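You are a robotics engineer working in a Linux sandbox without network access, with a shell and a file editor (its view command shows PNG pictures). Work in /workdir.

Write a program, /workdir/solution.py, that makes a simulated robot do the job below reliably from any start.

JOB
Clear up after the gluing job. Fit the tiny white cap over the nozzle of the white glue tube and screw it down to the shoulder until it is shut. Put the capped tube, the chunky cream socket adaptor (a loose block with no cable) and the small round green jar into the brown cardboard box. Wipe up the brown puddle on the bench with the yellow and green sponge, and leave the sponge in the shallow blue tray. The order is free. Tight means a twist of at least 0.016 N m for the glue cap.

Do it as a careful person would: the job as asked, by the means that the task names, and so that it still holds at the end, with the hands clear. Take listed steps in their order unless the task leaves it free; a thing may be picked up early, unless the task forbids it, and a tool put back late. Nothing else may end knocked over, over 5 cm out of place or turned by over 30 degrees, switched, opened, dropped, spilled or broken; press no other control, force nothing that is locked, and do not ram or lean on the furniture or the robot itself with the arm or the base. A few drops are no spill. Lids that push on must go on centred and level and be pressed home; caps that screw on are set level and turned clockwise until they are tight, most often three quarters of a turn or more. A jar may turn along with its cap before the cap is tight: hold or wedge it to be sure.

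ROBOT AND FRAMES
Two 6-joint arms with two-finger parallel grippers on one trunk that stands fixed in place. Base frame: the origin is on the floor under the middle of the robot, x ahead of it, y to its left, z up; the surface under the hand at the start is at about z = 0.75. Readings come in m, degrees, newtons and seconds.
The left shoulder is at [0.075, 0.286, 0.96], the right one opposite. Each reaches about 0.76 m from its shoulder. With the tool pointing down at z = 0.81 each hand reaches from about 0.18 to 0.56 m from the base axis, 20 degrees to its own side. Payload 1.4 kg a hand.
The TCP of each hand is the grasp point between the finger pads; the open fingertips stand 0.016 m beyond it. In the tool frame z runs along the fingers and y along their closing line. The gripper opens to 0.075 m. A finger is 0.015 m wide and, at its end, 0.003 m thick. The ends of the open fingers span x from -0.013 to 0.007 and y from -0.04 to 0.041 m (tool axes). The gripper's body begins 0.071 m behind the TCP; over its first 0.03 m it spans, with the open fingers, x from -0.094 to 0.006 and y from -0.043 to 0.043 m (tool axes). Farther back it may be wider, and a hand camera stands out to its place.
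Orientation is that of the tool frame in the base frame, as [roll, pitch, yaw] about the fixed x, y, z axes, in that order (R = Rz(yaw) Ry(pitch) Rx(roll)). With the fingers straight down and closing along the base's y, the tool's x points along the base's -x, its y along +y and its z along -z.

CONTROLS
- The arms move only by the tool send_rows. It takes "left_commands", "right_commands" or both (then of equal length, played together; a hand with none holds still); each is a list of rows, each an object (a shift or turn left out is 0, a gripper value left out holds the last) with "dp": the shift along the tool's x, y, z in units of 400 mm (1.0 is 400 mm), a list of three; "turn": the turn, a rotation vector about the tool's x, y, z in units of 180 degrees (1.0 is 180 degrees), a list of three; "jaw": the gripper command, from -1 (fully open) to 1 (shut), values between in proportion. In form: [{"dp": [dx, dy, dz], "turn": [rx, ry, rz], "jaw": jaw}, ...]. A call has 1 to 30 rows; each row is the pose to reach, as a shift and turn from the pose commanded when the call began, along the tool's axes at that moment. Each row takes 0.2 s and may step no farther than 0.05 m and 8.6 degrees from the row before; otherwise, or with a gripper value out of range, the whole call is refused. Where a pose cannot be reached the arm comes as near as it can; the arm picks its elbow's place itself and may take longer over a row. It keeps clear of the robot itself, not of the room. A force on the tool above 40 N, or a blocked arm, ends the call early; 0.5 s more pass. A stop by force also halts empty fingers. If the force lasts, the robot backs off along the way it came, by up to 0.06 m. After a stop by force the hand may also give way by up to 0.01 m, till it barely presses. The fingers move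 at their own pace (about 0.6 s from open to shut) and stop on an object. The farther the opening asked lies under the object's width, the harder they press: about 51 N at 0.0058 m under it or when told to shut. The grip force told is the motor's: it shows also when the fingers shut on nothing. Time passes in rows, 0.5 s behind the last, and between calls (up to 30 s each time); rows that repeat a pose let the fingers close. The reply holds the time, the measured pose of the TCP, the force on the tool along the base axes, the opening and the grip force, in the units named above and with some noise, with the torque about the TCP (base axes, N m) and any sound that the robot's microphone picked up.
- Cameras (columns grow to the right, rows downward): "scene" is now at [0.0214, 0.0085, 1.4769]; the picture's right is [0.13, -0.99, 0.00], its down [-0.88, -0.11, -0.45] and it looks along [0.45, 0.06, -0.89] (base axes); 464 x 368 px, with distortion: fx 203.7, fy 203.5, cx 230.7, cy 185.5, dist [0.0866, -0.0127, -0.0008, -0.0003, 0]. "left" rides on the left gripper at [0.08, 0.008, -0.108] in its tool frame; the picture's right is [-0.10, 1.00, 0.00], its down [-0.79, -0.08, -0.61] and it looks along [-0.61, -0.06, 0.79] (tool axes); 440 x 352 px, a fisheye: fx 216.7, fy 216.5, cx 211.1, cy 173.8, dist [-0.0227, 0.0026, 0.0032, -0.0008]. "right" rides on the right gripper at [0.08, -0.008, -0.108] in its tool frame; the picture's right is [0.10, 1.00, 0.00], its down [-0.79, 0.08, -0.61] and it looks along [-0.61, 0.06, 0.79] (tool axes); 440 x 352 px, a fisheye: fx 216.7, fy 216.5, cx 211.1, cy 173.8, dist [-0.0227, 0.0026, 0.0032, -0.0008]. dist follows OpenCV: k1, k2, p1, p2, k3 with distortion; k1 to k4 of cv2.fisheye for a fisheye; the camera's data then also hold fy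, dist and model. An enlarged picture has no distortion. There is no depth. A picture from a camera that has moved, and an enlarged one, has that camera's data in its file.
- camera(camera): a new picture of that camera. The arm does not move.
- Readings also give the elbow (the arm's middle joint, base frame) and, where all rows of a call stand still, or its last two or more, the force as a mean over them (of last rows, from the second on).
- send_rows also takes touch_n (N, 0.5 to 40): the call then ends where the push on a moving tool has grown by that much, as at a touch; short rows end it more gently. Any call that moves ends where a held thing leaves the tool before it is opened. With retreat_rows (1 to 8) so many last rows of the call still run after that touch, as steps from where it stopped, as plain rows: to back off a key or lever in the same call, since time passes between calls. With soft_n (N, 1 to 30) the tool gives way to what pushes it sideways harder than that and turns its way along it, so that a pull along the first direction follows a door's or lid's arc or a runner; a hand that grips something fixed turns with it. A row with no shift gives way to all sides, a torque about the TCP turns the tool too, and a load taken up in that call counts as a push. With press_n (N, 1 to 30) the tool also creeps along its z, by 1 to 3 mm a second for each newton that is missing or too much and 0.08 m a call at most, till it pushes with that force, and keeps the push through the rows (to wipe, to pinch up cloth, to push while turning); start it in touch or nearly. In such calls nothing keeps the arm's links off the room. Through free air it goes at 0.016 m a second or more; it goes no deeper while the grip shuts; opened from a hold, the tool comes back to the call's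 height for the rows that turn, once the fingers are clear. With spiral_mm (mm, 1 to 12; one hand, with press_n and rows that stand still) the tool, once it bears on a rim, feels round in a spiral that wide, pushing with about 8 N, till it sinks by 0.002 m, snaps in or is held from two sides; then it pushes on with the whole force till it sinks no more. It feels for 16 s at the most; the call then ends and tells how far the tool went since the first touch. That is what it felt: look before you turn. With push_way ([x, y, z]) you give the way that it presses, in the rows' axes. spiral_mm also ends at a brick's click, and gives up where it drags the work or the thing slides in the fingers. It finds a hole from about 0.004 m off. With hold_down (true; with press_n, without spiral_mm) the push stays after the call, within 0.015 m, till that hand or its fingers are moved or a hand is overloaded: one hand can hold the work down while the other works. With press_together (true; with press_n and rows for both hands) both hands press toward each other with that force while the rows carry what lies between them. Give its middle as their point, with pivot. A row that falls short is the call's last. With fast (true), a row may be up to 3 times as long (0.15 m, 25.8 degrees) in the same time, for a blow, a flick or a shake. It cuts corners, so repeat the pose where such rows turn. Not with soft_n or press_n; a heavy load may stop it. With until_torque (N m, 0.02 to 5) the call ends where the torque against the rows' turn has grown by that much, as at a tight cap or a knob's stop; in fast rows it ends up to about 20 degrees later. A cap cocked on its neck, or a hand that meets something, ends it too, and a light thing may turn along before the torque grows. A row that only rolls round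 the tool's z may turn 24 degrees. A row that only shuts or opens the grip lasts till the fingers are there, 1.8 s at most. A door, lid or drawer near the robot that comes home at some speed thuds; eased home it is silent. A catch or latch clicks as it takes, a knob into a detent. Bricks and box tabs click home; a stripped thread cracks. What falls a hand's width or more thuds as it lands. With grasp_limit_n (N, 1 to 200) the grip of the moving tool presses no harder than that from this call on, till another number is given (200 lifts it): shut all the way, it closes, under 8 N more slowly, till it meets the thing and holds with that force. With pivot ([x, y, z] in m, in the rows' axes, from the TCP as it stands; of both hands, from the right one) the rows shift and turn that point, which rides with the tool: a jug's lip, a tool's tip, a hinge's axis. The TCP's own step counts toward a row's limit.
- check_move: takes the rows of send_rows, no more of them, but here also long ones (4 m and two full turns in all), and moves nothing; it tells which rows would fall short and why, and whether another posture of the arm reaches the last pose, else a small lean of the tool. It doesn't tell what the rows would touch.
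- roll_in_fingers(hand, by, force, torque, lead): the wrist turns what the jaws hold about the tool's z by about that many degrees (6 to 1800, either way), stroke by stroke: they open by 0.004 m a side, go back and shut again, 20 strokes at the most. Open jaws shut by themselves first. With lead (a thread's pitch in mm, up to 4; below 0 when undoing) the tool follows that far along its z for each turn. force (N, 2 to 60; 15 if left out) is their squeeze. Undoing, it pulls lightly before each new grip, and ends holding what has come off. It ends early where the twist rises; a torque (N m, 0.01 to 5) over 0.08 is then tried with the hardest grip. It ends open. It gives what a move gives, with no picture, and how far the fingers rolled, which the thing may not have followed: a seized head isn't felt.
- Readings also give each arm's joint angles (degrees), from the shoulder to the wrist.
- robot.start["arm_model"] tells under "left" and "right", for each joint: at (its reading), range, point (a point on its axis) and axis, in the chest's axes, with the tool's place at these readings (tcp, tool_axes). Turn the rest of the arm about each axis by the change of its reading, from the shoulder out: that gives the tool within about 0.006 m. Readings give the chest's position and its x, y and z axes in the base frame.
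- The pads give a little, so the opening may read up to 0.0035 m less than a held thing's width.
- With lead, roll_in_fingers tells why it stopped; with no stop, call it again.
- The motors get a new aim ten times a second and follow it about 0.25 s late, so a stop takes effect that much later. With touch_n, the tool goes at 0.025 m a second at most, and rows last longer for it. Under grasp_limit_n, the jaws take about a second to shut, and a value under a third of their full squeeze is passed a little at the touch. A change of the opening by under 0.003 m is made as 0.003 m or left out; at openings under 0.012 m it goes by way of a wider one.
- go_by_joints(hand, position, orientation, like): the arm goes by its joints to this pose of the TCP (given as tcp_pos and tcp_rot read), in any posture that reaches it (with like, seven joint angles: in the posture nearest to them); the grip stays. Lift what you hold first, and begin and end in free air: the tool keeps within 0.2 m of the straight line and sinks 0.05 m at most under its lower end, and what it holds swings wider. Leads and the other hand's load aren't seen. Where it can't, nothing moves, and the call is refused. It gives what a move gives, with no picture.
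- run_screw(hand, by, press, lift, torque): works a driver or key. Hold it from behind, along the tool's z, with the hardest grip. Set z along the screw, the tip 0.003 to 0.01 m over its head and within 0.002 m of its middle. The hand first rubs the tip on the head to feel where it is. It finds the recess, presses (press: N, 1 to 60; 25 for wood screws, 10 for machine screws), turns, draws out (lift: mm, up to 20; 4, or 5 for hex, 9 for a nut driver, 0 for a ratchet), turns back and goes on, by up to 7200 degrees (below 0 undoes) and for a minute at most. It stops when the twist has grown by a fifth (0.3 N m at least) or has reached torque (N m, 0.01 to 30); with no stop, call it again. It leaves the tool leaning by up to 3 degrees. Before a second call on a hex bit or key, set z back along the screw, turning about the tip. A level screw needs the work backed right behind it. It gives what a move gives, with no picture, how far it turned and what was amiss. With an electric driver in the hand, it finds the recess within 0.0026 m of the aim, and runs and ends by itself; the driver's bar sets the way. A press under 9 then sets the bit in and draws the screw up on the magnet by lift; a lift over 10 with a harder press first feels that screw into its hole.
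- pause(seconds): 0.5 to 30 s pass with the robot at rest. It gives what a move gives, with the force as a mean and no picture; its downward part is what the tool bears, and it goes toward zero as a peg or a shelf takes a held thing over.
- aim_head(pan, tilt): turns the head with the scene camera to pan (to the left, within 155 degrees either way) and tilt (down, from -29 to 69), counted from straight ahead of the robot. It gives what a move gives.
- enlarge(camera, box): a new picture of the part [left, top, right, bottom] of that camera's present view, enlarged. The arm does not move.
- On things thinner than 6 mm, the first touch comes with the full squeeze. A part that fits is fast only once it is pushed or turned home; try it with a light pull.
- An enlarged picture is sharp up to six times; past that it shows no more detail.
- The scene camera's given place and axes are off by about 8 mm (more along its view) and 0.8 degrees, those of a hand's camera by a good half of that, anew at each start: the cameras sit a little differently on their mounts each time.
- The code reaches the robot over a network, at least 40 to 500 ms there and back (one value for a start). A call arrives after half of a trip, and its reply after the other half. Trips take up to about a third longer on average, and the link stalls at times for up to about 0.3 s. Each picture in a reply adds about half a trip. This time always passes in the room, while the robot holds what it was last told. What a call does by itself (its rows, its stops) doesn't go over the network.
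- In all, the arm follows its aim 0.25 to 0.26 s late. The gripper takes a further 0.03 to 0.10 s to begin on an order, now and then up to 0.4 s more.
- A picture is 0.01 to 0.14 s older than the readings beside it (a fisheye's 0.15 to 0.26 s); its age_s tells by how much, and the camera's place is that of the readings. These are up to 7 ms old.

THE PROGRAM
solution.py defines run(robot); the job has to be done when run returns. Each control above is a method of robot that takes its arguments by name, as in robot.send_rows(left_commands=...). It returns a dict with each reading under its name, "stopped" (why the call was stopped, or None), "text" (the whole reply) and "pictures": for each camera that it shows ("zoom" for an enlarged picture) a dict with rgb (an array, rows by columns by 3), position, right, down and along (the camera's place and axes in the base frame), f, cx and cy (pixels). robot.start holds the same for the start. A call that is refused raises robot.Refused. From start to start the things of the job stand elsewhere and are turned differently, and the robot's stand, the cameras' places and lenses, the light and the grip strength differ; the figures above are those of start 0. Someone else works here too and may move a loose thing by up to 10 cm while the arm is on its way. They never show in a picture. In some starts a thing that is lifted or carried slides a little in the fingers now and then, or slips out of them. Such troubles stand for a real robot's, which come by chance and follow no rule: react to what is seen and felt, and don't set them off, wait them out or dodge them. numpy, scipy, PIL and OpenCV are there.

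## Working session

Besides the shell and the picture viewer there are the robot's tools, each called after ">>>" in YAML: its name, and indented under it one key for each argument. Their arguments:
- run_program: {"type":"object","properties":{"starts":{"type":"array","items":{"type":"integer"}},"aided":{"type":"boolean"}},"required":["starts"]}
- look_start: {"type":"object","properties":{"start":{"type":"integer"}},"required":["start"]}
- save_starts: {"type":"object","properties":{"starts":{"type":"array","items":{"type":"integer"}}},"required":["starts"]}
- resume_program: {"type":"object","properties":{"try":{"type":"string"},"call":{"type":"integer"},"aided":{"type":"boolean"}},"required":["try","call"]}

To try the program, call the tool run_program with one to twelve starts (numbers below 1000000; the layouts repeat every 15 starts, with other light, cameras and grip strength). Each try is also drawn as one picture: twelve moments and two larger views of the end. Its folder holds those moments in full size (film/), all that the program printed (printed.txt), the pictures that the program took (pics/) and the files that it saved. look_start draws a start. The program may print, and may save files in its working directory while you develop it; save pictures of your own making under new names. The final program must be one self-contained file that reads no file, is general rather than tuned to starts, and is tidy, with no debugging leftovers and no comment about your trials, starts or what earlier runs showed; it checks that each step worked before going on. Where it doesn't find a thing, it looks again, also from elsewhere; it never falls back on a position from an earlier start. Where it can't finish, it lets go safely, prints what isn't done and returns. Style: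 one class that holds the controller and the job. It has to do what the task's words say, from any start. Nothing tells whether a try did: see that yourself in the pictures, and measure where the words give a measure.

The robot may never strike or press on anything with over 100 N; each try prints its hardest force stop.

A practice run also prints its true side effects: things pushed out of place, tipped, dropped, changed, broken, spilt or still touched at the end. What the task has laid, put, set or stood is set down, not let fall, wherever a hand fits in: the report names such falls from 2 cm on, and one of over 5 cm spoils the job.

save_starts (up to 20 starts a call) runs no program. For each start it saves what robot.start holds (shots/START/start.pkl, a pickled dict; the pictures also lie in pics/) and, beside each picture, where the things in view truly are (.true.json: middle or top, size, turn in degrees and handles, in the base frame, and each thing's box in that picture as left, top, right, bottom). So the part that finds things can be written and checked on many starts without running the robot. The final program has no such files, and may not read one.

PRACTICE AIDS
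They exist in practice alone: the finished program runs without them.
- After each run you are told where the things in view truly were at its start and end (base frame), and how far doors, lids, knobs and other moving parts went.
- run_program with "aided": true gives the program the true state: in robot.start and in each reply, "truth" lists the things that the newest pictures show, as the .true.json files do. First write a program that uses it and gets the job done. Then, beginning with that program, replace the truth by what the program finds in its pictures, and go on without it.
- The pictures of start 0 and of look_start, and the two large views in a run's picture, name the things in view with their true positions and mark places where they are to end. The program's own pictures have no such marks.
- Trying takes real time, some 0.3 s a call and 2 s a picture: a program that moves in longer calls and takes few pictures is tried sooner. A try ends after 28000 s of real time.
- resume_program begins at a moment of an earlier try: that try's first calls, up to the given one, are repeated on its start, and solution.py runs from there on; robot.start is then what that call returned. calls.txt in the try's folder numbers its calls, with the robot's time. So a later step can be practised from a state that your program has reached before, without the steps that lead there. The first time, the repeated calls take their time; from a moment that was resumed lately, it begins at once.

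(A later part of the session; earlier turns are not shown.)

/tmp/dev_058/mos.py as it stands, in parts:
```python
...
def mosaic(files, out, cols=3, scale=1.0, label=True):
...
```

>>> run_program:
  starts: [82,83,84,85,86,87,88,89,90,91,92,93]

```text
start 82: the program ran to its end; ended at 568 s after 326 calls; force stops 0; side effects: none; picture: runs/059_start82/film.png
truly, at the start (base frame, m): screen glue tube middle [0.5, -0.059, 0.796], turned 89.0 degrees; box for repaired phones middle [0.402, 0.26, 0.78], turned 54.0 degrees; cream socket adaptor middle [0.5, -0.064, 0.769], turned 90.0 degrees; flux jar middle [0.52, 0.07, 0.762], turned 90.0 degrees; sponge middle [0.381, -0.374, 0.766]; parts tray top [0.512, -0.261, 0.751], turned 87.0 degrees; parts tray middle [0.512, -0.261, 0.759], turned 89.0 degrees; green flux lid middle [0.52, 0.07, 0.771], turned 90.0 degrees; hot air heat knob middle [0.569, -0.402, 0.808], turned to -0.0 degrees (shut -120.0, open 120.0); yellow screwdriver middle [0.613, -0.178, 0.756], turned 87.0 degrees; red screwdriver middle [0.636, -0.188, 0.756], turned 98.0 degrees; hot air station middle [0.645, -0.416, 0.817], turned -90.0 degrees; hot air station plug middle [0.61, 0.2, 0.783], turned 90.0 degrees; hot air station flex middle [0.613, -0.032, 0.757]; hot air handpiece middle [0.684, -0.338, 0.795], turned -180.0 degrees; grey phone battery middle [0.645, 0.05, 0.753], turned 172.0 degrees
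truly, at the end (base frame, m): screen glue tube middle [0.365, 0.233, 0.761], turned 143.0 degrees; box for repaired phones middle [0.402, 0.26, 0.78], turned 54.0 degrees; cream socket adaptor middle [0.401, 0.303, 0.772], turned 146.0 degrees; flux jar middle [0.449, 0.243, 0.765], turned -19.0 degrees; sponge middle [0.51, -0.261, 0.768]; parts tray top [0.511, -0.261, 0.751], turned 87.0 degrees; green flux lid middle [0.449, 0.243, 0.774], turned -19.0 degrees; glue cap middle [0.414, 0.196, 0.769], turned 55.0 degrees; hot air heat knob middle [0.569, -0.402, 0.808], turned to -0.0 degrees (shut -120.0, open 120.0); soldering station plug middle [0.61, 0.491, 0.783], turned 90.0 degrees; black phone charger middle [0.61, 0.394, 0.792], turned 90.0 degrees
truly, parts that move: hot air heat knob turns from -120 (shut) to 120 (open) degrees: -0 at the start, -0 to -0 on the way, -0 at the end; hot air switch turns from 12 (shut) to -12 (open) degrees: 12 at the start, 12 to 12 on the way, 12 at the end

start 83: the program ran to its end; ended at 619 s after 326 calls; force stops 0; side effects: none; picture: runs/059_start83/film.png
truly, at the start (base frame, m): screen glue tube middle [0.5, -0.109, 0.796], turned 89.0 degrees; box for repaired phones middle [0.413, 0.293, 0.78], turned -27.0 degrees; cream socket adaptor middle [0.5, -0.114, 0.769], turned 90.0 degrees; flux jar middle [0.52, 0.02, 0.762], turned 90.0 degrees; sponge middle [0.379, -0.367, 0.766]; parts tray top [0.479, -0.441, 0.751], turned -102.0 degrees; parts tray middle [0.479, -0.441, 0.759], turned -100.0 degrees; green flux lid middle [0.52, 0.02, 0.771], turned 90.0 degrees; hot air heat knob middle [0.569, -0.452, 0.808], turned to -0.0 degrees (shut -120.0, open 120.0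); yellow screwdriver middle [0.613, -0.228, 0.756], turned 87.0 degrees; red screwdriver middle [0.636, -0.238, 0.756], turned 98.0 degrees; hot air station middle [0.645, -0.466, 0.817], turned -90.0 degrees; hot air station flex middle [0.613, -0.082, 0.757]; hot air station plug middle [0.61, 0.15, 0.783], turned 90.0 degrees; hot air handpiece middle [0.684, -0.388, 0.795], turned -180.0 degrees; hot air cradle middle [0.693, -0.388, 0.78], turned 90.0 degrees
truly, at the end (base frame, m): screen glue tube middle [0.363, 0.298, 0.761], turned -119.0 degrees; box for repaired phones middle [0.413, 0.293, 0.78], turned -27.0 degrees; cream socket adaptor middle [0.428, 0.252, 0.772], turned -117.0 degrees; flux jar middle [0.447, 0.327, 0.765], turned 140.0 degrees; sponge middle [0.475, -0.445, 0.768]; parts tray top [0.477, -0.442, 0.751], turned -102.0 degrees; glue cap middle [0.392, 0.352, 0.769], turned -179.0 degrees; green flux lid middle [0.447, 0.327, 0.774], turned 140.0 degrees; parts tray middle [0.477, -0.442, 0.759], turned -100.0 degrees; hot air heat knob middle [0.569, -0.452, 0.808], turned to -0.0 degrees (shut -120.0, open 120.0); soldering station plug middle [0.61, 0.441, 0.783], turned 90.0 degrees
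truly, parts that move: hot air heat knob turns from -120 (shut) to 120 (open) degrees: -0 at the start, -0 to -0 on the way, -0 at the end; hot air switch turns from 12 (shut) to -12 (open) degrees: 12 at the start, 12 to 12 on the way, 12 at the end; soldering station switch turns from 12 (shut) to -12 (open) degrees: 12 at the start, 12 to 12 on the way, 12 at the end; iron heat knob turns from -120 (shut) to 120 (open) degrees: 0 at the start, 0 to 0 on the way, 0 at the end

start 84: the program ran to its end; ended at 665 s after 345 calls; force stops 0; side effects: none; picture: runs/059_start84/film.png
truly, at the start (base frame, m): screen glue tube middle [0.55, -0.059, 0.796], turned 89.0 degrees; box for repaired phones middle [0.496, 0.306, 0.78], turned -8.0 degrees; cream socket adaptor middle [0.55, -0.064, 0.769], turned 90.0 degrees; flux jar middle [0.57, 0.07, 0.762], turned 90.0 degrees; sponge middle [0.455, -0.369, 0.766]; parts tray top [0.57, -0.29, 0.751], turned 88.0 degrees; parts tray middle [0.57, -0.29, 0.759], turned 90.0 degrees; green flux lid middle [0.57, 0.07, 0.771], turned 90.0 degrees; hot air heat knob middle [0.619, -0.402, 0.808], turned to -0.0 degrees (shut -120.0, open 120.0); yellow screwdriver middle [0.663, -0.178, 0.756], turned 87.0 degrees; red screwdriver middle [0.686, -0.188, 0.756], turned 98.0 degrees
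truly, at the end (base frame, m): screen glue tube middle [0.543, 0.318, 0.76], turned -96.0 degrees; box for repaired phones middle [0.496, 0.306, 0.78], turned -8.0 degrees; cream socket adaptor middle [0.464, 0.337, 0.772], turned 82.0 degrees; flux jar middle [0.454, 0.269, 0.765], turned -142.0 degrees; sponge middle [0.564, -0.289, 0.768]; parts tray top [0.568, -0.29, 0.751], turned 87.0 degrees; green flux lid middle [0.454, 0.269, 0.774], turned -142.0 degrees; glue cap middle [0.537, 0.257, 0.769], turned -7.0 degrees
truly, parts that move: hot air heat knob turns from -120 (shut) to 120 (open) degrees: -0 at the start, -0 to -0 on the way, -0 at the end; hot air switch turns from 12 (shut) to -12 (open) degrees: 12 at the start, 12 to 12 on the way, 12 at the end; iron heat knob turns from -120 (shut) to 120 (open) degrees: 0 at the start, 0 to 0 on the way, 0 at the end
Setback: the left hand stopped: stopped in row 5 (left hand): the held thing left the tool; the commanded pose is now the measured one

start 85: the program ran to its end; ended at 606 s after 322 calls; force stops 0; side effects: none; picture: runs/059_start85/film.png
truly, at the start (base frame, m): screen glue tube middle [0.5, -0.058, 0.796], turned 89.0 degrees; box for repaired phones middle [0.465, 0.361, 0.78], turned 94.0 degrees; cream socket adaptor middle [0.5, -0.064, 0.769], turned 90.0 degrees; flux jar middle [0.52, 0.07, 0.762], turned 90.0 degrees; sponge middle [0.413, -0.347, 0.766]; parts tray top [0.52, -0.29, 0.751], turned 88.0 degrees; parts tray middle [0.52, -0.29, 0.759], turned 90.0 degrees; green flux lid middle [0.52, 0.07, 0.771], turned 90.0 degrees; hot air heat knob middle [0.569, -0.402, 0.808], turned to -0.0 degrees (shut -120.0, open 120.0); yellow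 screwdriver middle [0.613, -0.178, 0.756], turned 87.0 degrees; red screwdriver middle [0.636, -0.188, 0.756], turned 98.0 degrees; hot air station middle [0.645, -0.416, 0.817], turned -90.0 degrees; hot air station plug middle [0.61, 0.2, 0.783], turned 90.0 degrees; hot air station flex middle [0.613, -0.032, 0.757]; hot air handpiece middle [0.684, -0.338, 0.795], turned -180.0 degrees
truly, at the end (base frame, m): screen glue tube middle [0.452, 0.317, 0.761], turned -175.0 degrees; box for repaired phones middle [0.465, 0.364, 0.78], turned 95.0 degrees; cream socket adaptor middle [0.436, 0.396, 0.772], turned -175.0 degrees; flux jar middle [0.507, 0.421, 0.765], turned 97.0 degrees; sponge middle [0.519, -0.287, 0.768]; parts tray top [0.52, -0.29, 0.751], turned 88.0 degrees; green flux lid middle [0.507, 0.421, 0.774], turned 97.0 degrees; glue cap middle [0.513, 0.323, 0.769], turned -89.0 degrees; hot air heat knob middle [0.569, -0.402, 0.808], turned to -0.0 degrees (shut -120.0, open 120.0); parts tray middle [0.52, -0.29, 0.759], turned 90.0 degrees; soldering station plug middle [0.61, 0.491, 0.783], turned 90.0 degrees; black phone charger middle [0.61, 0.394, 0.792], turned 90.0 degrees
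truly, parts that move: hot air heat knob turns from -120 (shut) to 120 (open) degrees: -0 at the start, -0 to -0 on the way, -0 at the end; hot air switch turns from 12 (shut) to -12 (open) degrees: 12 at the start, 12 to 12 on the way, 12 at the end; soldering station switch turns from 12 (shut) to -12 (open) degrees: 12 at the start, 12 to 12 on the way, 12 at the end; iron heat knob turns from -120 (shut) to 120 (open) degrees: 0 at the start, 0 to 0 on the way, 0 at the end

start 86: the program ran to its end; ended at 1144 s after 675 calls; force stops 0; side effects: none; picture: runs/059_start86/film.png
truly, at the start (base frame, m): screen glue tube middle [0.45, -0.059, 0.796], turned 89.0 degrees; box for repaired phones middle [0.386, 0.237, 0.78], turned -121.0 degrees; cream socket adaptor middle [0.45, -0.064, 0.769], turned 90.0 degrees; flux jar middle [0.47, 0.07, 0.762], turned 90.0 degrees; sponge middle [0.289, -0.311, 0.766]; parts tray top [0.429, -0.399, 0.751], turned 58.0 degrees; green flux lid middle [0.47, 0.07, 0.771], turned 90.0 degrees; hot air station plug middle [0.56, 0.2, 0.783], turned 90.0 degrees; hot air station flex middle [0.563, -0.032, 0.757]; grey phone battery middle [0.595, 0.05, 0.753], turned 172.0 degrees; parts tray middle [0.429, -0.399, 0.759], turned 60.0 degrees; charging hub plug middle [0.56, 0.297, 0.783], turned 90.0 degrees; yellow screwdriver middle [0.563, -0.178, 0.756], turned 87.0 degrees; hot air heat knob middle [0.519, -0.402, 0.808], turned to -0.0 degrees (shut -120.0, open 120.0)
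truly, at the end (base frame, m): screen glue tube middle [0.441, 0.251, 0.761], turned 57.0 degrees; box for repaired phones middle [0.387, 0.237, 0.78], turned -121.0 degrees; cream socket adaptor middle [0.381, 0.273, 0.772], turned -121.0 degrees; flux jar middle [0.386, 0.171, 0.765], turned 146.0 degrees; sponge middle [0.43, -0.398, 0.768]; parts tray top [0.429, -0.399, 0.751], turned 58.0 degrees; parts tray middle [0.429, -0.399, 0.759], turned 60.0 degrees; hot air heat knob middle [0.519, -0.402, 0.808], turned to -0.0 degrees (shut -120.0, open 120.0); soldering station plug middle [0.56, 0.491, 0.783], turned 90.0 degrees; black phone charger middle [0.56, 0.394, 0.792], turned 90.0 degrees; glue cap middle [0.409, 0.199, 0.769], turned -37.0 degrees; hot air station middle [0.595, -0.416, 0.817], turned -90.0 degrees; green flux lid middle [0.386, 0.171, 0.774], turned 146.0 degrees; charging hub plug middle [0.56, 0.297, 0.783], turned 90.0 degrees
truly, parts that move: hot air heat knob turns from -120 (shut) to 120 (open) degrees: -0 at the start, -0 to -0 on the way, -0 at the end; hot air switch turns from 12 (shut) to -12 (open) degrees: 12 at the start, 12 to 12 on the way, 12 at the end; soldering station switch turns from 12 (shut) to -12 (open) degrees: 12 at the start, 12 to 12 on the way, 12 at the end; iron heat knob turns from -120 (shut) to 120 (open) degrees: 0 at the start, 0 to 0 on the way, 0 at the end
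Setback: the fingers do not find the cap's collar
Setback: the cap is neither on the bench nor on the nozzle
Setback: something is in the way under the cap
Setback: something is in the way under the cap
Setback: the tube or its cap is not seen where it should be
Setback: the left hand stopped: stopped in row 3 (left hand): the held thing left the tool; the commanded pose is now the measured one
Setback: the tube or its cap is not seen where it should be

start 87: the program ran to its end; ended at 571 s after 347 calls; force stops 0; side effects: none; picture: runs/059_start87/film.png
truly, at the start (base frame, m): screen glue tube middle [0.45, -0.109, 0.796], turned 89.0 degrees; box for repaired phones middle [0.344, 0.188, 0.78], turned 70.0 degrees; cream socket adaptor middle [0.45, -0.114, 0.769], turned 90.0 degrees; flux jar middle [0.47, 0.02, 0.762], turned 90.0 degrees; sponge middle [0.337, -0.417, 0.766]; parts tray top [0.47, -0.34, 0.751], turned 88.0 degrees; green flux lid middle [0.47, 0.02, 0.771], turned 90.0 degrees; parts tray middle [0.47, -0.34, 0.759], turned 90.0 degrees; hot air heat knob middle [0.519, -0.452, 0.808], turned to -0.0 degrees (shut -120.0, open 120.0); yellow screwdriver middle [0.563, -0.228, 0.756], turned 87.0 degrees; hot air station plug middle [0.56, 0.15, 0.783], turned 90.0 degrees; red screwdriver middle [0.586, -0.238, 0.756], turned 98.0 degrees; hot air station flex middle [0.563, -0.082, 0.757]; grey phone battery middle [0.595, 0.0, 0.753], turned 172.0 degrees; hot air station middle [0.595, -0.466, 0.817], turned -90.0 degrees; charging hub plug middle [0.56, 0.247, 0.783], turned 90.0 degrees
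truly, at the end (base frame, m): screen glue tube middle [0.352, 0.233, 0.761], turned 158.0 degrees; box for repaired phones middle [0.349, 0.185, 0.78], turned 70.0 degrees; cream socket adaptor middle [0.306, 0.162, 0.772], turned 167.0 degrees; flux jar middle [0.378, 0.171, 0.765], turned -88.0 degrees; sponge middle [0.47, -0.336, 0.768]; parts tray top [0.469, -0.34, 0.751], turned 88.0 degrees; hot air heat knob middle [0.519, -0.452, 0.808], turned to -0.0 degrees (shut -120.0, open 120.0); hot air switch middle [0.524, -0.495, 0.807], turned to 12.0 degrees (shut 12.0, open -12.0); parts tray middle [0.469, -0.34, 0.759], turned 90.0 degrees; glue cap middle [0.409, 0.211, 0.769], turned 122.0 degrees; soldering station plug middle [0.56, 0.441, 0.783], turned 90.0 degrees; green flux lid middle [0.378, 0.171, 0.774], turned -88.0 degrees; black phone charger middle [0.56, 0.344, 0.792], turned 90.0 degrees; hot air station middle [0.595, -0.466, 0.817], turned -90.0 degrees; iron heat knob middle [0.557, 0.634, 0.78], turned to 0.0 degrees (shut -120.0, open 120.0)
truly, parts that move: hot air heat knob turns from -120 (shut) to 120 (open) degrees: -0 at the start, -0 to -0 on the way, -0 at the end; soldering station switch turns from 12 (shut) to -12 (open) degrees: 12 at the start, 12 to 12 on the way, 12 at the end; iron heat knob turns from -120 (shut) to 120 (open) degrees: 0 at the start, 0 to 0 on the way, 0 at the end; hot air switch turns from 12 (shut) to -12 (open) degrees: 12 at the start, 12 to 12 on the way, 12 at the end
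Setback: the adaptor is not where it was

start 88: the program ran to its end; ended at 530 s after 303 calls; force stops 0; side effects: none; picture: runs/059_start88/film.png
truly, at the start (base frame, m): screen glue tube middle [0.45, -0.059, 0.796], turned 89.0 degrees; box for repaired phones middle [0.372, 0.37, 0.78], turned -16.0 degrees; cream socket adaptor middle [0.45, -0.064, 0.769], turned 90.0 degrees; flux jar middle [0.47, 0.07, 0.762], turned 90.0 degrees; sponge middle [0.386, -0.241, 0.766]; parts tray top [0.419, -0.391, 0.751], turned -45.0 degrees; green flux lid middle [0.47, 0.07, 0.771], turned 90.0 degrees; parts tray middle [0.419, -0.391, 0.759], turned -43.0 degrees; hot air heat knob middle [0.519, -0.402, 0.808], turned to -0.0 degrees (shut -120.0, open 120.0); yellow screwdriver middle [0.563, -0.178, 0.756], turned 87.0 degrees; red screwdriver middle [0.586, -0.188, 0.756], turned 98.0 degrees; hot air station middle [0.595, -0.416, 0.817], turned -90.0 degrees; hot air station plug middle [0.56, 0.2, 0.783], turned 90.0 degrees; hot air station flex middle [0.563, -0.032, 0.757]; hot air handpiece middle [0.634, -0.338, 0.795], turned -180.0 degrees; grey phone battery middle [0.595, 0.05, 0.753], turned 172.0 degrees
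truly, at the end (base frame, m): screen glue tube middle [0.411, 0.351, 0.761], turned -108.0 degrees; box for repaired phones middle [0.372, 0.37, 0.78], turned -16.0 degrees; cream socket adaptor middle [0.334, 0.402, 0.772], turned 164.0 degrees; flux jar middle [0.319, 0.335, 0.765], turned 172.0 degrees; sponge middle [0.421, -0.392, 0.768]; parts tray top [0.419, -0.391, 0.751], turned -45.0 degrees; green flux lid middle [0.319, 0.335, 0.774], turned 172.0 degrees; parts tray middle [0.419, -0.391, 0.759], turned -43.0 degrees; hot air heat knob middle [0.519, -0.402, 0.808], turned to -0.0 degrees (shut -120.0, open 120.0); soldering station plug middle [0.56, 0.491, 0.783], turned 90.0 degrees; black phone charger middle [0.56, 0.394, 0.792], turned 90.0 degrees; hot air station middle [0.595, -0.416, 0.817], turned -90.0 degrees; charging hub plug middle [0.56, 0.297, 0.783], turned 90.0 degrees
truly, parts that move: hot air heat knob turns from -120 (shut) to 120 (open) degrees: -0 at the start, -0 to -0 on the way, -0 at the end; soldering station switch turns from 12 (shut) to -12 (open) degrees: 12 at the start, 12 to 12 on the way, 12 at the end; hot air switch turns from 12 (shut) to -12 (open) degrees: 12 at the start, 12 to 12 on the way, 12 at the end; iron heat knob turns from -120 (shut) to 120 (open) degrees: 0 at the start, 0 to 0 on the way, 0 at the end

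start 89: the program ran to its end; ended at 599 s after 334 calls; force stops 0; side effects: none; picture: runs/059_start89/film.png
truly, at the start (base frame, m): screen glue tube middle [0.5, -0.059, 0.796], turned 89.0 degrees; box for repaired phones middle [0.4, 0.259, 0.78], turned 151.0 degrees; cream socket adaptor middle [0.5, -0.064, 0.769], turned 90.0 degrees; flux jar middle [0.52, 0.07, 0.762], turned 90.0 degrees; sponge middle [0.449, -0.264, 0.766]; parts tray top [0.473, -0.403, 0.751], turned 162.0 degrees; parts tray middle [0.473, -0.403, 0.759], turned 164.0 degrees; green flux lid middle [0.52, 0.07, 0.771], turned 90.0 degrees; hot air heat knob middle [0.569, -0.402, 0.808], turned to -0.0 degrees (shut -120.0, open 120.0); yellow screwdriver middle [0.613, -0.178, 0.756], turned 87.0 degrees; red screwdriver middle [0.636, -0.188, 0.756], turned 98.0 degrees; hot air station middle [0.645, -0.416, 0.817], turned -90.0 degrees; hot air station plug middle [0.61, 0.2, 0.783], turned 90.0 degrees; hot air station flex middle [0.613, -0.032, 0.757]; hot air handpiece middle [0.684, -0.338, 0.795], turned -180.0 degrees; grey phone battery middle [0.645, 0.05, 0.753], turned 172.0 degrees
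truly, at the end (base frame, m): screen glue tube middle [0.431, 0.227, 0.761], turned -120.0 degrees; box for repaired phones middle [0.4, 0.259, 0.78], turned 151.0 degrees; cream socket adaptor middle [0.37, 0.299, 0.772], turned 151.0 degrees; flux jar middle [0.34, 0.25, 0.765], turned -83.0 degrees; sponge middle [0.473, -0.405, 0.768]; parts tray top [0.473, -0.403, 0.751], turned 162.0 degrees; green flux lid middle [0.34, 0.25, 0.774], turned -83.0 degrees; parts tray middle [0.473, -0.403, 0.759], turned 164.0 degrees; glue cap middle [0.461, 0.28, 0.769], turned 151.0 degrees; hot air heat knob middle [0.569, -0.402, 0.808], turned to -0.0 degrees (shut -120.0, open 120.0)
truly, parts that move: hot air heat knob turns from -120 (shut) to 120 (open) degrees: -0 at the start, -0 to -0 on the way, -0 at the end; hot air switch turns from 12 (shut) to -12 (open) degrees: 12 at the start, 12 to 12 on the way, 12 at the end
Setback: the left hand stopped: stopped in row 4 (left hand): the held thing left the tool; the commanded pose is now the measured one

start 90: the program ran to its end; ended at 556 s after 333 calls; force stops 0; side effects: none; picture: runs/059_start90/film.png
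truly, at the start (base frame, m): screen glue tube middle [0.5, -0.058, 0.796], turned 89.0 degrees; box for repaired phones middle [0.429, 0.378, 0.78], turned 37.0 degrees; cream socket adaptor middle [0.5, -0.064, 0.769], turned 90.0 degrees; flux jar middle [0.52, 0.07, 0.762], turned 90.0 degrees; sponge middle [0.402, -0.338, 0.766]; parts tray top [0.52, -0.29, 0.751], turned 88.0 degrees; green flux lid middle [0.52, 0.07, 0.771], turned 90.0 degrees; parts tray middle [0.52, -0.29, 0.759], turned 90.0 degrees; yellow screwdriver middle [0.613, -0.178, 0.756], turned 87.0 degrees; hot air heat knob middle [0.569, -0.402, 0.808], turned to -0.0 degrees (shut -120.0, open 120.0); hot air station flex middle [0.613, -0.032, 0.757]; red screwdriver middle [0.636, -0.188, 0.756], turned 98.0 degrees; hot air station plug middle [0.61, 0.2, 0.783], turned 90.0 degrees; hot air switch middle [0.574, -0.445, 0.807], turned to 12.0 degrees (shut 12.0, open -12.0); grey phone battery middle [0.645, 0.05, 0.753], turned 172.0 degrees
truly, at the end (base frame, m): screen glue tube middle [0.378, 0.37, 0.761], turned 126.0 degrees; box for repaired phones middle [0.429, 0.378, 0.78], turned 37.0 degrees; cream socket adaptor middle [0.439, 0.421, 0.772], turned 127.0 degrees; flux jar middle [0.471, 0.356, 0.765], turned -48.0 degrees; sponge middle [0.52, -0.291, 0.768]; parts tray top [0.52, -0.29, 0.751], turned 88.0 degrees; glue cap middle [0.415, 0.32, 0.769], turned 36.0 degrees; green flux lid middle [0.471, 0.356, 0.774], turned -48.0 degrees; hot air heat knob middle [0.569, -0.402, 0.808], turned to -0.0 degrees (shut -120.0, open 120.0); parts tray middle [0.52, -0.29, 0.759], turned 90.0 degrees
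truly, parts that move: hot air heat knob turns from -120 (shut) to 120 (open) degrees: -0 at the start, -0 to -0 on the way, -0 at the end; hot air switch turns from 12 (shut) to -12 (open) degrees: 12 at the start, 12 to 12 on the way, 12 at the end; iron heat knob turns from -120 (shut) to 120 (open) degrees: 0 at the start, 0 to 0 on the way, 0 at the end; soldering station switch turns from 12 (shut) to -12 (open) degrees: 12 at the start, 12 to 12 on the way, 12 at the end

start 91: the program ran to its end; ended at 574 s after 328 calls; force stops 0; side effects: none; picture: runs/059_start91/film.png
truly, at the start (base frame, m): screen glue tube middle [0.5, -0.109, 0.796], turned 89.0 degrees; box for repaired phones middle [0.427, 0.289, 0.78], turned 19.0 degrees; cream socket adaptor middle [0.5, -0.114, 0.769], turned 90.0 degrees; flux jar middle [0.52, 0.02, 0.762], turned 90.0 degrees; sponge middle [0.352, -0.317, 0.766]; parts tray top [0.42, -0.443, 0.751], turned 147.0 degrees; green flux lid middle [0.52, 0.02, 0.771], turned 90.0 degrees; parts tray middle [0.42, -0.443, 0.759], turned 149.0 degrees; yellow screwdriver middle [0.613, -0.228, 0.756], turned 87.0 degrees; hot air heat knob middle [0.569, -0.452, 0.808], turned to -0.0 degrees (shut -120.0, open 120.0); red screwdriver middle [0.636, -0.238, 0.756], turned 98.0 degrees; hot air station flex middle [0.613, -0.082, 0.757]; hot air switch middle [0.574, -0.495, 0.807], turned to 12.0 degrees (shut 12.0, open -12.0); hot air station plug middle [0.61, 0.15, 0.783], turned 90.0 degrees; hot air station middle [0.645, -0.466, 0.817], turned -90.0 degrees; grey phone battery middle [0.645, 0.0, 0.753], turned 172.0 degrees
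truly, at the end (base frame, m): screen glue tube middle [0.379, 0.29, 0.761], turned 108.0 degrees; box for repaired phones middle [0.427, 0.289, 0.78], turned 19.0 degrees; cream socket adaptor middle [0.453, 0.325, 0.772], turned 109.0 degrees; flux jar middle [0.471, 0.254, 0.765], turned -139.0 degrees; sponge middle [0.42, -0.446, 0.768]; parts tray top [0.42, -0.444, 0.751], turned 147.0 degrees; parts tray middle [0.42, -0.444, 0.759], turned 149.0 degrees; glue cap middle [0.398, 0.232, 0.769], turned 63.0 degrees; hot air heat knob middle [0.569, -0.452, 0.808], turned to -0.0 degrees (shut -120.0, open 120.0); green flux lid middle [0.471, 0.254, 0.774], turned -139.0 degrees; soldering station plug middle [0.61, 0.441, 0.783], turned 90.0 degrees; hot air station middle [0.645, -0.466, 0.817], turned -90.0 degrees; black phone charger middle [0.61, 0.344, 0.792], turned 90.0 degrees
truly, parts that move: hot air heat knob turns from -120 (shut) to 120 (open) degrees: -0 at the start, -0 to -0 on the way, -0 at the end; hot air switch turns from 12 (shut) to -12 (open) degrees: 12 at the start, 12 to 12 on the way, 12 at the end; soldering station switch turns from 12 (shut) to -12 (open) degrees: 12 at the start, 12 to 12 on the way, 12 at the end; iron heat knob turns from -120 (shut) to 120 (open) degrees: 0 at the start, 0 to 0 on the way, 0 at the end

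start 92: the program ran to its end; ended at 573 s after 320 calls; force stops 0; side effects: none; picture: runs/059_start92/film.png
truly, at the start (base frame, m): screen glue tube middle [0.5, -0.059, 0.796], turned 89.0 degrees; box for repaired phones middle [0.44, 0.312, 0.78], turned 7.0 degrees; cream socket adaptor middle [0.5, -0.064, 0.769], turned 90.0 degrees; flux jar middle [0.52, 0.07, 0.762], turned 90.0 degrees; sponge middle [0.408, -0.319, 0.766]; parts tray top [0.52, -0.29, 0.751], turned 88.0 degrees; parts tray middle [0.52, -0.29, 0.759], turned 90.0 degrees; green flux lid middle [0.52, 0.07, 0.771], turned 90.0 degrees; hot air heat knob middle [0.569, -0.402, 0.808], turned to -0.0 degrees (shut -120.0, open 120.0); yellow screwdriver middle [0.613, -0.178, 0.756], turned 87.0 degrees; red screwdriver middle [0.636, -0.188, 0.756], turned 98.0 degrees; hot air station middle [0.645, -0.416, 0.817], turned -90.0 degrees; hot air station plug middle [0.61, 0.2, 0.783], turned 90.0 degrees; hot air station flex middle [0.613, -0.032, 0.757]; hot air handpiece middle [0.684, -0.338, 0.795], turned -180.0 degrees
truly, at the end (base frame, m): screen glue tube middle [0.399, 0.294, 0.761], turned -84.0 degrees; box for repaired phones middle [0.44, 0.312, 0.78], turned 7.0 degrees; cream socket adaptor middle [0.472, 0.34, 0.772], turned 97.0 degrees; flux jar middle [0.471, 0.265, 0.765], turned -139.0 degrees; sponge middle [0.519, -0.288, 0.768]; parts tray top [0.52, -0.29, 0.751], turned 88.0 degrees; green flux lid middle [0.471, 0.265, 0.774], turned -139.0 degrees; hot air heat knob middle [0.569, -0.402, 0.808], turned to -0.0 degrees (shut -120.0, open 120.0); parts tray middle [0.52, -0.29, 0.759], turned 90.0 degrees
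truly, parts that move: hot air heat knob turns from -120 (shut) to 120 (open) degrees: -0 at the start, -0 to -0 on the way, -0 at the end; hot air switch turns from 12 (shut) to -12 (open) degrees: 12 at the start, 12 to 12 on the way, 12 at the end; iron heat knob turns from -120 (shut) to 120 (open) degrees: 0 at the start, 0 to 0 on the way, 0 at the end

start 93: the program ran to its end; ended at 541 s after 332 calls; force stops 0; side effects: none; picture: runs/059_start93/film.png
truly, at the start (base frame, m): screen glue tube middle [0.5, -0.059, 0.796], turned 89.0 degrees; box for repaired phones middle [0.432, 0.347, 0.78], turned -62.0 degrees; cream socket adaptor middle [0.5, -0.064, 0.769], turned 90.0 degrees; flux jar middle [0.52, 0.07, 0.762], turned 90.0 degrees; sponge middle [0.405, -0.278, 0.766]; parts tray top [0.52, -0.29, 0.751], turned 88.0 degrees; parts tray middle [0.52, -0.29, 0.759], turned 90.0 degrees; green flux lid middle [0.52, 0.07, 0.771], turned 90.0 degrees; hot air heat knob middle [0.569, -0.402, 0.808], turned to -0.0 degrees (shut -120.0, open 120.0); yellow screwdriver middle [0.613, -0.178, 0.756], turned 87.0 degrees; red screwdriver middle [0.636, -0.188, 0.756], turned 98.0 degrees; hot air station middle [0.645, -0.416, 0.817], turned -90.0 degrees; hot air station plug middle [0.61, 0.2, 0.783], turned 90.0 degrees; hot air station flex middle [0.613, -0.032, 0.757]; hot air handpiece middle [0.684, -0.338, 0.795], turned -180.0 degrees
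truly, at the end (base frame, m): screen glue tube middle [0.443, 0.308, 0.761], turned -153.0 degrees; box for repaired phones middle [0.43, 0.353, 0.78], turned -61.0 degrees; cream socket adaptor middle [0.396, 0.382, 0.772], turned 118.0 degrees; flux jar middle [0.448, 0.422, 0.765], turned 103.0 degrees; sponge middle [0.518, -0.29, 0.768]; parts tray top [0.52, -0.29, 0.751], turned 88.0 degrees; green flux lid middle [0.448, 0.422, 0.774], turned 103.0 degrees; hot air heat knob middle [0.569, -0.402, 0.808], turned to -0.0 degrees (shut -120.0, open 120.0); parts tray middle [0.52, -0.29, 0.759], turned 90.0 degrees; soldering station plug middle [0.61, 0.491, 0.783], turned 90.0 degrees; black phone charger middle [0.61, 0.394, 0.792], turned 90.0 degrees
truly, parts that move: hot air heat knob turns from -120 (shut) to 120 (open) degrees: -0 at the start, -0 to -0 on the way, -0 at the end; hot air switch turns from 12 (shut) to -12 (open) degrees: 12 at the start, 12 to 12 on the way, 12 at the end; iron heat knob turns from -120 (shut) to 120 (open) degrees: 0 at the start, 0 to 0 on the way, 0 at the end
Setback: the adaptor is not where it was
```

View /workdir/runs/059_start86/film.png

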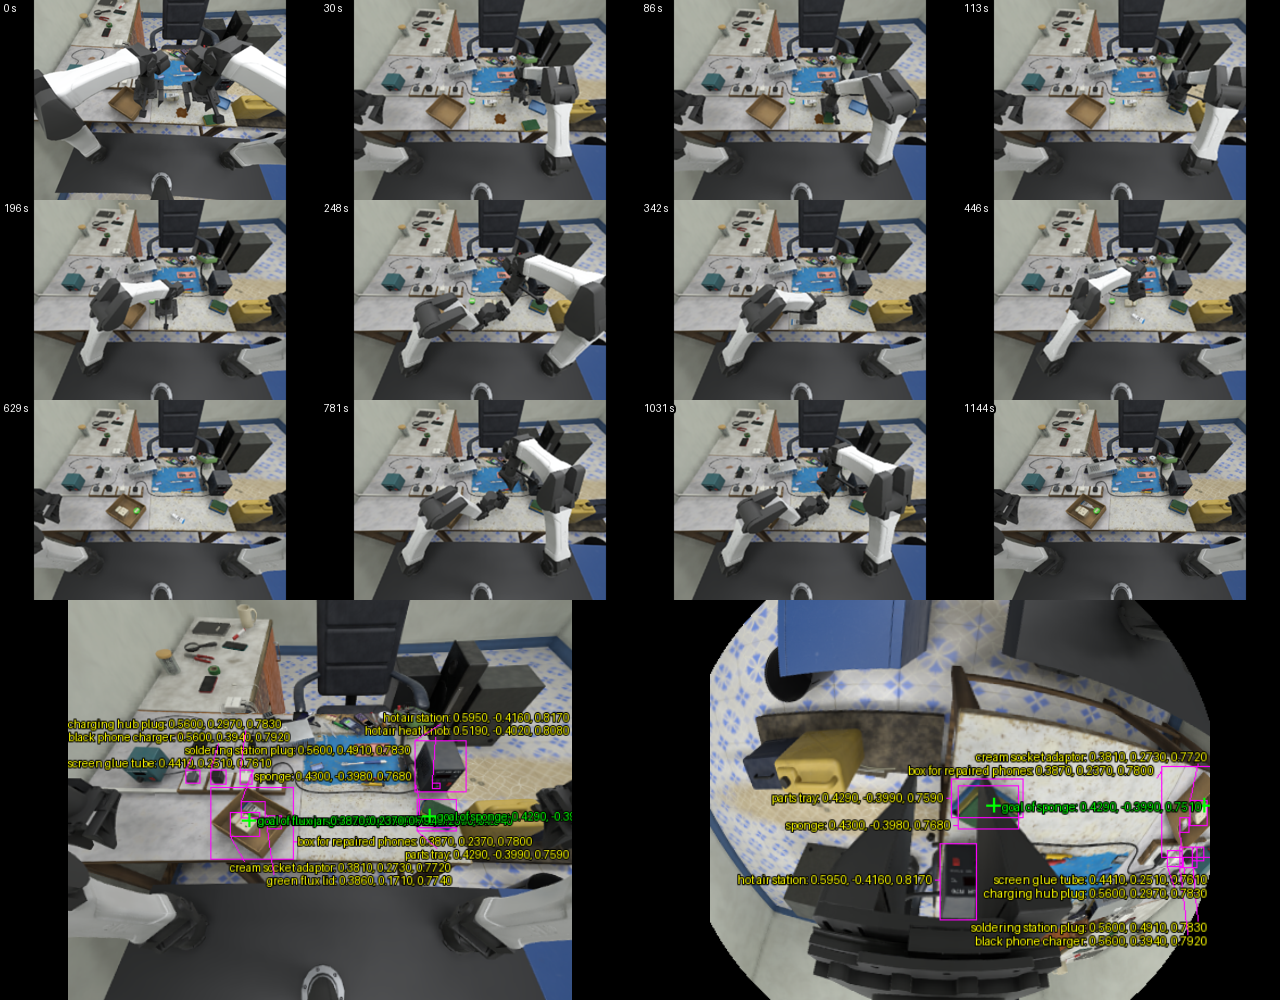

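```bash
cd /workdir/runs/059_start86; ls; ls pics | wc -l; head -5 calls.txt | cut -c1-400; grep -n "until_torque\|grasp_limit\|stopped\|pause" calls.txt | grep -v "pause.*0.5" | cut -c1-260 | head -90
```

```text
calls.txt
film
film.png
pics
printed.txt
solution.py
340
1 2.8 s send_rows
2 3.7 s go_by_joints
3 6.1 s send_rows
4 7.0 s go_by_joints
5 8.1 s aim_head
13:13 28.2 s pause
18:18 33.4 s pause
30:30 63.7 s pause
35:35 71.1 s pause
38:38 74.0 s pause
45:45 86.6 s pause
53:53 106.7 s pause
69:69 148.1 s pause
72:72 151.1 s pause
80:80 163.2 s pause
95:95 199.7 s pause
100:100 206.7 s pause
103:103 209.8 s pause
111:111 225.2 s pause
115:115 232.9 s pause
119:119 236.3 s pause
128:128 249.4 s pause
139:139 258.5 s pause
144:144 262.5 s pause
154:154 271.1 s pause
161:161 276.8 s pause
168:168 282.0 s pause
176:176 294.8 s pause
183:183 302.8 s pause
189:189 310.4 s pause
196:196 318.9 s pause
202:202 326.5 s pause
205:205 328.8 s pause
213:213 343.2 s pause
228:228 377.8 s pause
231:231 380.8 s pause
239:239 395.3 s pause
241:241 397.4 s pause
247:247 410.3 s pause
262:262 447.6 s pause
265:265 450.7 s pause
275:275 469.1 s pause
289:289 508.6 s pause
292:292 511.5 s pause
300:300 523.6 s pause
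314:314 556.9 s pause
318:318 560.0 s pause
326:326 575.1 s pause
330:330 582.5 s pause
334:334 597.0 s pause
354:354 648.8 s pause
358:358 652.0 s pause
368:368 666.0 s pause
382:382 695.9 s pause
386:386 699.0 s pause
394:394 711.7 s pause
408:408 743.0 s pause
411:411 745.9 s pause
419:419 761.3 s pause
423:423 766.5 s pause
427:427 770.0 s pause
436:436 782.8 s pause
447:447 791.7 s pause
453:453 796.6 s pause
462:462 803.9 s pause
466:466 806.9 s pause
475:475 814.9 s pause
488:488 832.9 s pause
491:491 835.1 s pause
499:499 850.5 s pause
514:514 881.6 s pause
517:517 884.5 s pause
523:523 894.7 s pause
535:535 922.0 s pause
538:538 924.9 s pause
546:546 939.2 s pause
550:550 946.1 s pause
556:556 951.4 s pause
559:559 953.7 s pause
567:567 970.4 s pause
584:584 1008.2 s pause
587:587 1011.1 s pause
595:595 1026.0 s pause
599:599 1032.7 s pause
605:605 1038.0 s pause
615:615 1053.1 s pause
625:625 1068.7 s pause
633:633 1082.2 s pause
641:641 1096.1 s pause
652:652 1107.7 s pause
664:664 1127.7 s pause
```

```bash
cd /workdir/runs/059_start86; cat ../../dev/mos.py; ls pics | grep png | tr '\n' ' '; sed -n 108,215p calls.txt | awk '{printf "%s:%s ", $1, $4}'
```

```text
import sys, cv2, numpy as np
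def mosaic(files, out, cols=3, scale=1.0, label=True):
    ims=[cv2.imread(f) if isinstance(f,str) else f for f in files]
    ims=[cv2.resize(i,None,fx=scale,fy=scale,interpolation=cv2.INTER_CUBIC if scale>1 else cv2.INTER_AREA) for i in ims]
    H=max(i.shape[0] for i in ims); W=max(i.shape[1] for i in ims)
    rows=(len(ims)+cols-1)//cols
    M=np.zeros((rows*H,cols*W,3),np.uint8)
    for k,i in enumerate(ims):
        y,x=k//cols*H,k%cols*W
        M[y:y+i.shape[0],x:x+i.shape[1]]=i
        if label and isinstance(files[k],str): cv2.putText(M,files[k][-24:-4],(x+3,y+12),0,0.4,(0,0,255),1)
    cv2.imwrite(out,M)
if __name__=='__main__':
    mosaic(sys.argv[3:], '/tmp/a.png', int(sys.argv[1]), float(sys.argv[2]))
000_left.png 000_right.png 000_scene.png 007_scene.png 008_zoom.png 009_zoom.png 010_zoom.png 016_zoom.png 017_zoom.png 022_zoom.png 028_zoom.png 029_zoom.png 030_zoom.png 036_zoom.png 037_zoom.png 042_zoom.png 046_zoom.png 055_zoom.png 066_right.png 078_zoom.png 079_zoom.png 080_zoom.png 085_zoom.png 088_zoom.png 098_zoom.png 107_zoom.png 108_zoom.png 109_zoom.png 115_zoom.png 116_zoom.png 121_zoom.png 124_zoom.png 133_zoom.png 137_zoom.png 138_zoom.png 142_zoom.png 143_zoom.png 152_zoom.png 153_zoom.png 154_zoom.png 163_zoom.png 164_zoom.png 169_zoom.png 170_zoom.png 179_zoom.png 180_zoom.png 187_zoom.png 188_zoom.png 194_zoom.png 195_zoom.png 203_zoom.png 204_zoom.png 210_zoom.png 211_zoom.png 217_zoom.png 218_zoom.png 224_zoom.png 225_zoom.png 231_zoom.png 232_zoom.png 243_zoom.png 252_zoom.png 253_zoom.png 254_zoom.png 259_zoom.png 262_zoom.png 271_zoom.png 279_zoom.png 289_zoom.png 290_zoom.png 291_zoom.png 296_zoom.png 299_zoom.png 310_left.png 318_zoom.png 319_zoom.png 320_zoom.png 325_zoom.png 328_zoom.png 336_left.png 345_zoom.png 346_zoom.png 347_zoom.png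 351_zoom.png 352_zoom.png 355_zoom.png 364_zoom.png 373_zoom.png 388_zoom.png 389_zoom.png 390_zoom.png 394_zoom.png 395_zoom.png 398_zoom.png 409_zoom.png 417_zoom.png 418_zoom.png 419_zoom.png 423_zoom.png 424_zoom.png 428_zoom.png 436_zoom.png 444_zoom.png 445_zoom.png 446_zoom.png 451_zoom.png 454_zoom.png 462_zoom.png 466_zoom.png 467_zoom.png 470_zoom.png 471_zoom.png 480_zoom.png 481_zoom.png 482_zoom.png 491_zoom.png 492_zoom.png 497_zoom.png 498_zoom.png 506_zoom.png 507_zoom.png 510_zoom.png 511_zoom.png 519_zoom.png 520_zoom.png 533_zoom.png 534_zoom.png 544_zoom.png 553_zoom.png 554_zoom.png 555_zoom.png 560_zoom.png 563_zoom.png 575_zoom.png 576_zoom.png 577_zoom.png 581_zoom.png 584_zoom.png 593_zoom.png 597_zoom.png 598_zoom.png 599_zoom.png 603_zoom.png 604_zoom.png 614_zoom.png 625_zoom.png 626_zoom.png 627_zoom.png 632_zoom.png 635_zoom.png 643_zoom.png 648_zoom.png 649_zoom.png 650_zoom.png 654_zoom.png 655_zoom.png 664_zoom.png 665_zoom.png 674_zoom.png 675_zoom.png 682_zoom.png 683_zoom.png 691_zoom.png 692_zoom.png 702_zoom.png 703_zoom.png 714_left.png 722_zoom.png 723_zoom.png 724_zoom.png 108:send_rows 109:send_rows 110:send_rows 111:pause 112:enlarge 113:send_rows 114:send_rows 115:pause 116:enlarge 117:enlarge 118:send_rows 119:pause 120:enlarge 121:enlarge 122:send_rows 123:send_rows 124:send_rows 125:send_rows 126:send_rows 127:send_rows 128:pause 129:enlarge 130:enlarge 131:enlarge 132:send_rows 133:send_rows 134:send_rows 135:send_rows 136:send_rows 137:send_rows 138:send_rows 139:pause 140:enlarge 141:enlarge 142:send_rows 143:send_rows 144:pause 145:enlarge 146:enlarge 147:send_rows 148:send_rows 149:send_rows 150:send_rows 151:send_rows 152:send_rows 153:send_rows 154:pause 155:enlarge 156:enlarge 157:send_rows 158:send_rows 159:send_rows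 160:send_rows 161:pause 162:enlarge 163:enlarge 164:send_rows 165:send_rows 166:send_rows 167:send_rows 168:pause 169:enlarge 170:enlarge 171:send_rows 172:send_rows 173:send_rows 174:send_rows 175:send_rows 176:pause 177:enlarge 178:enlarge 179:send_rows 180:send_rows 181:send_rows 182:send_rows 183:pause 184:enlarge 185:enlarge 186:send_rows 187:send_rows 188:send_rows 189:pause 190:enlarge 191:enlarge 192:send_rows 193:send_rows 194:send_rows 195:send_rows 196:pause 197:enlarge 198:enlarge 199:send_rows 200:send_rows 201:send_rows 202:pause 203:enlarge 204:enlarge 205:pause 206:send_rows 207:send_rows 208:send_rows 209:go_by_joints 210:send_rows 211:send_rows 212:send_rows 213:pause 214:enlarge 215:send_rows 
```

```bash
cd /workdir/runs/059_start86/pics; python3 - <<'EOF'
import sys; sys.path.insert(0,'/workdir/dev')
from mos import mosaic
import cv2
n=[133,137,138,142,143,152,153,154,163,164,169,170,179,180,187,188,194,195,203,204,210,211,217,218,224,225,231,232]
ims=[]
for k in n:
    i=cv2.imread('%03d_zoom.png'%k); i=cv2.resize(i,(240,240),interpolation=cv2.INTER_AREA); cv2.putText(i,str(k),(3,14),0,0.5,(0,0,255),1); ims.append(i)
mosaic(ims,'/tmp/a.png',6,1.0)
EOF
```

```text
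(no output)
```

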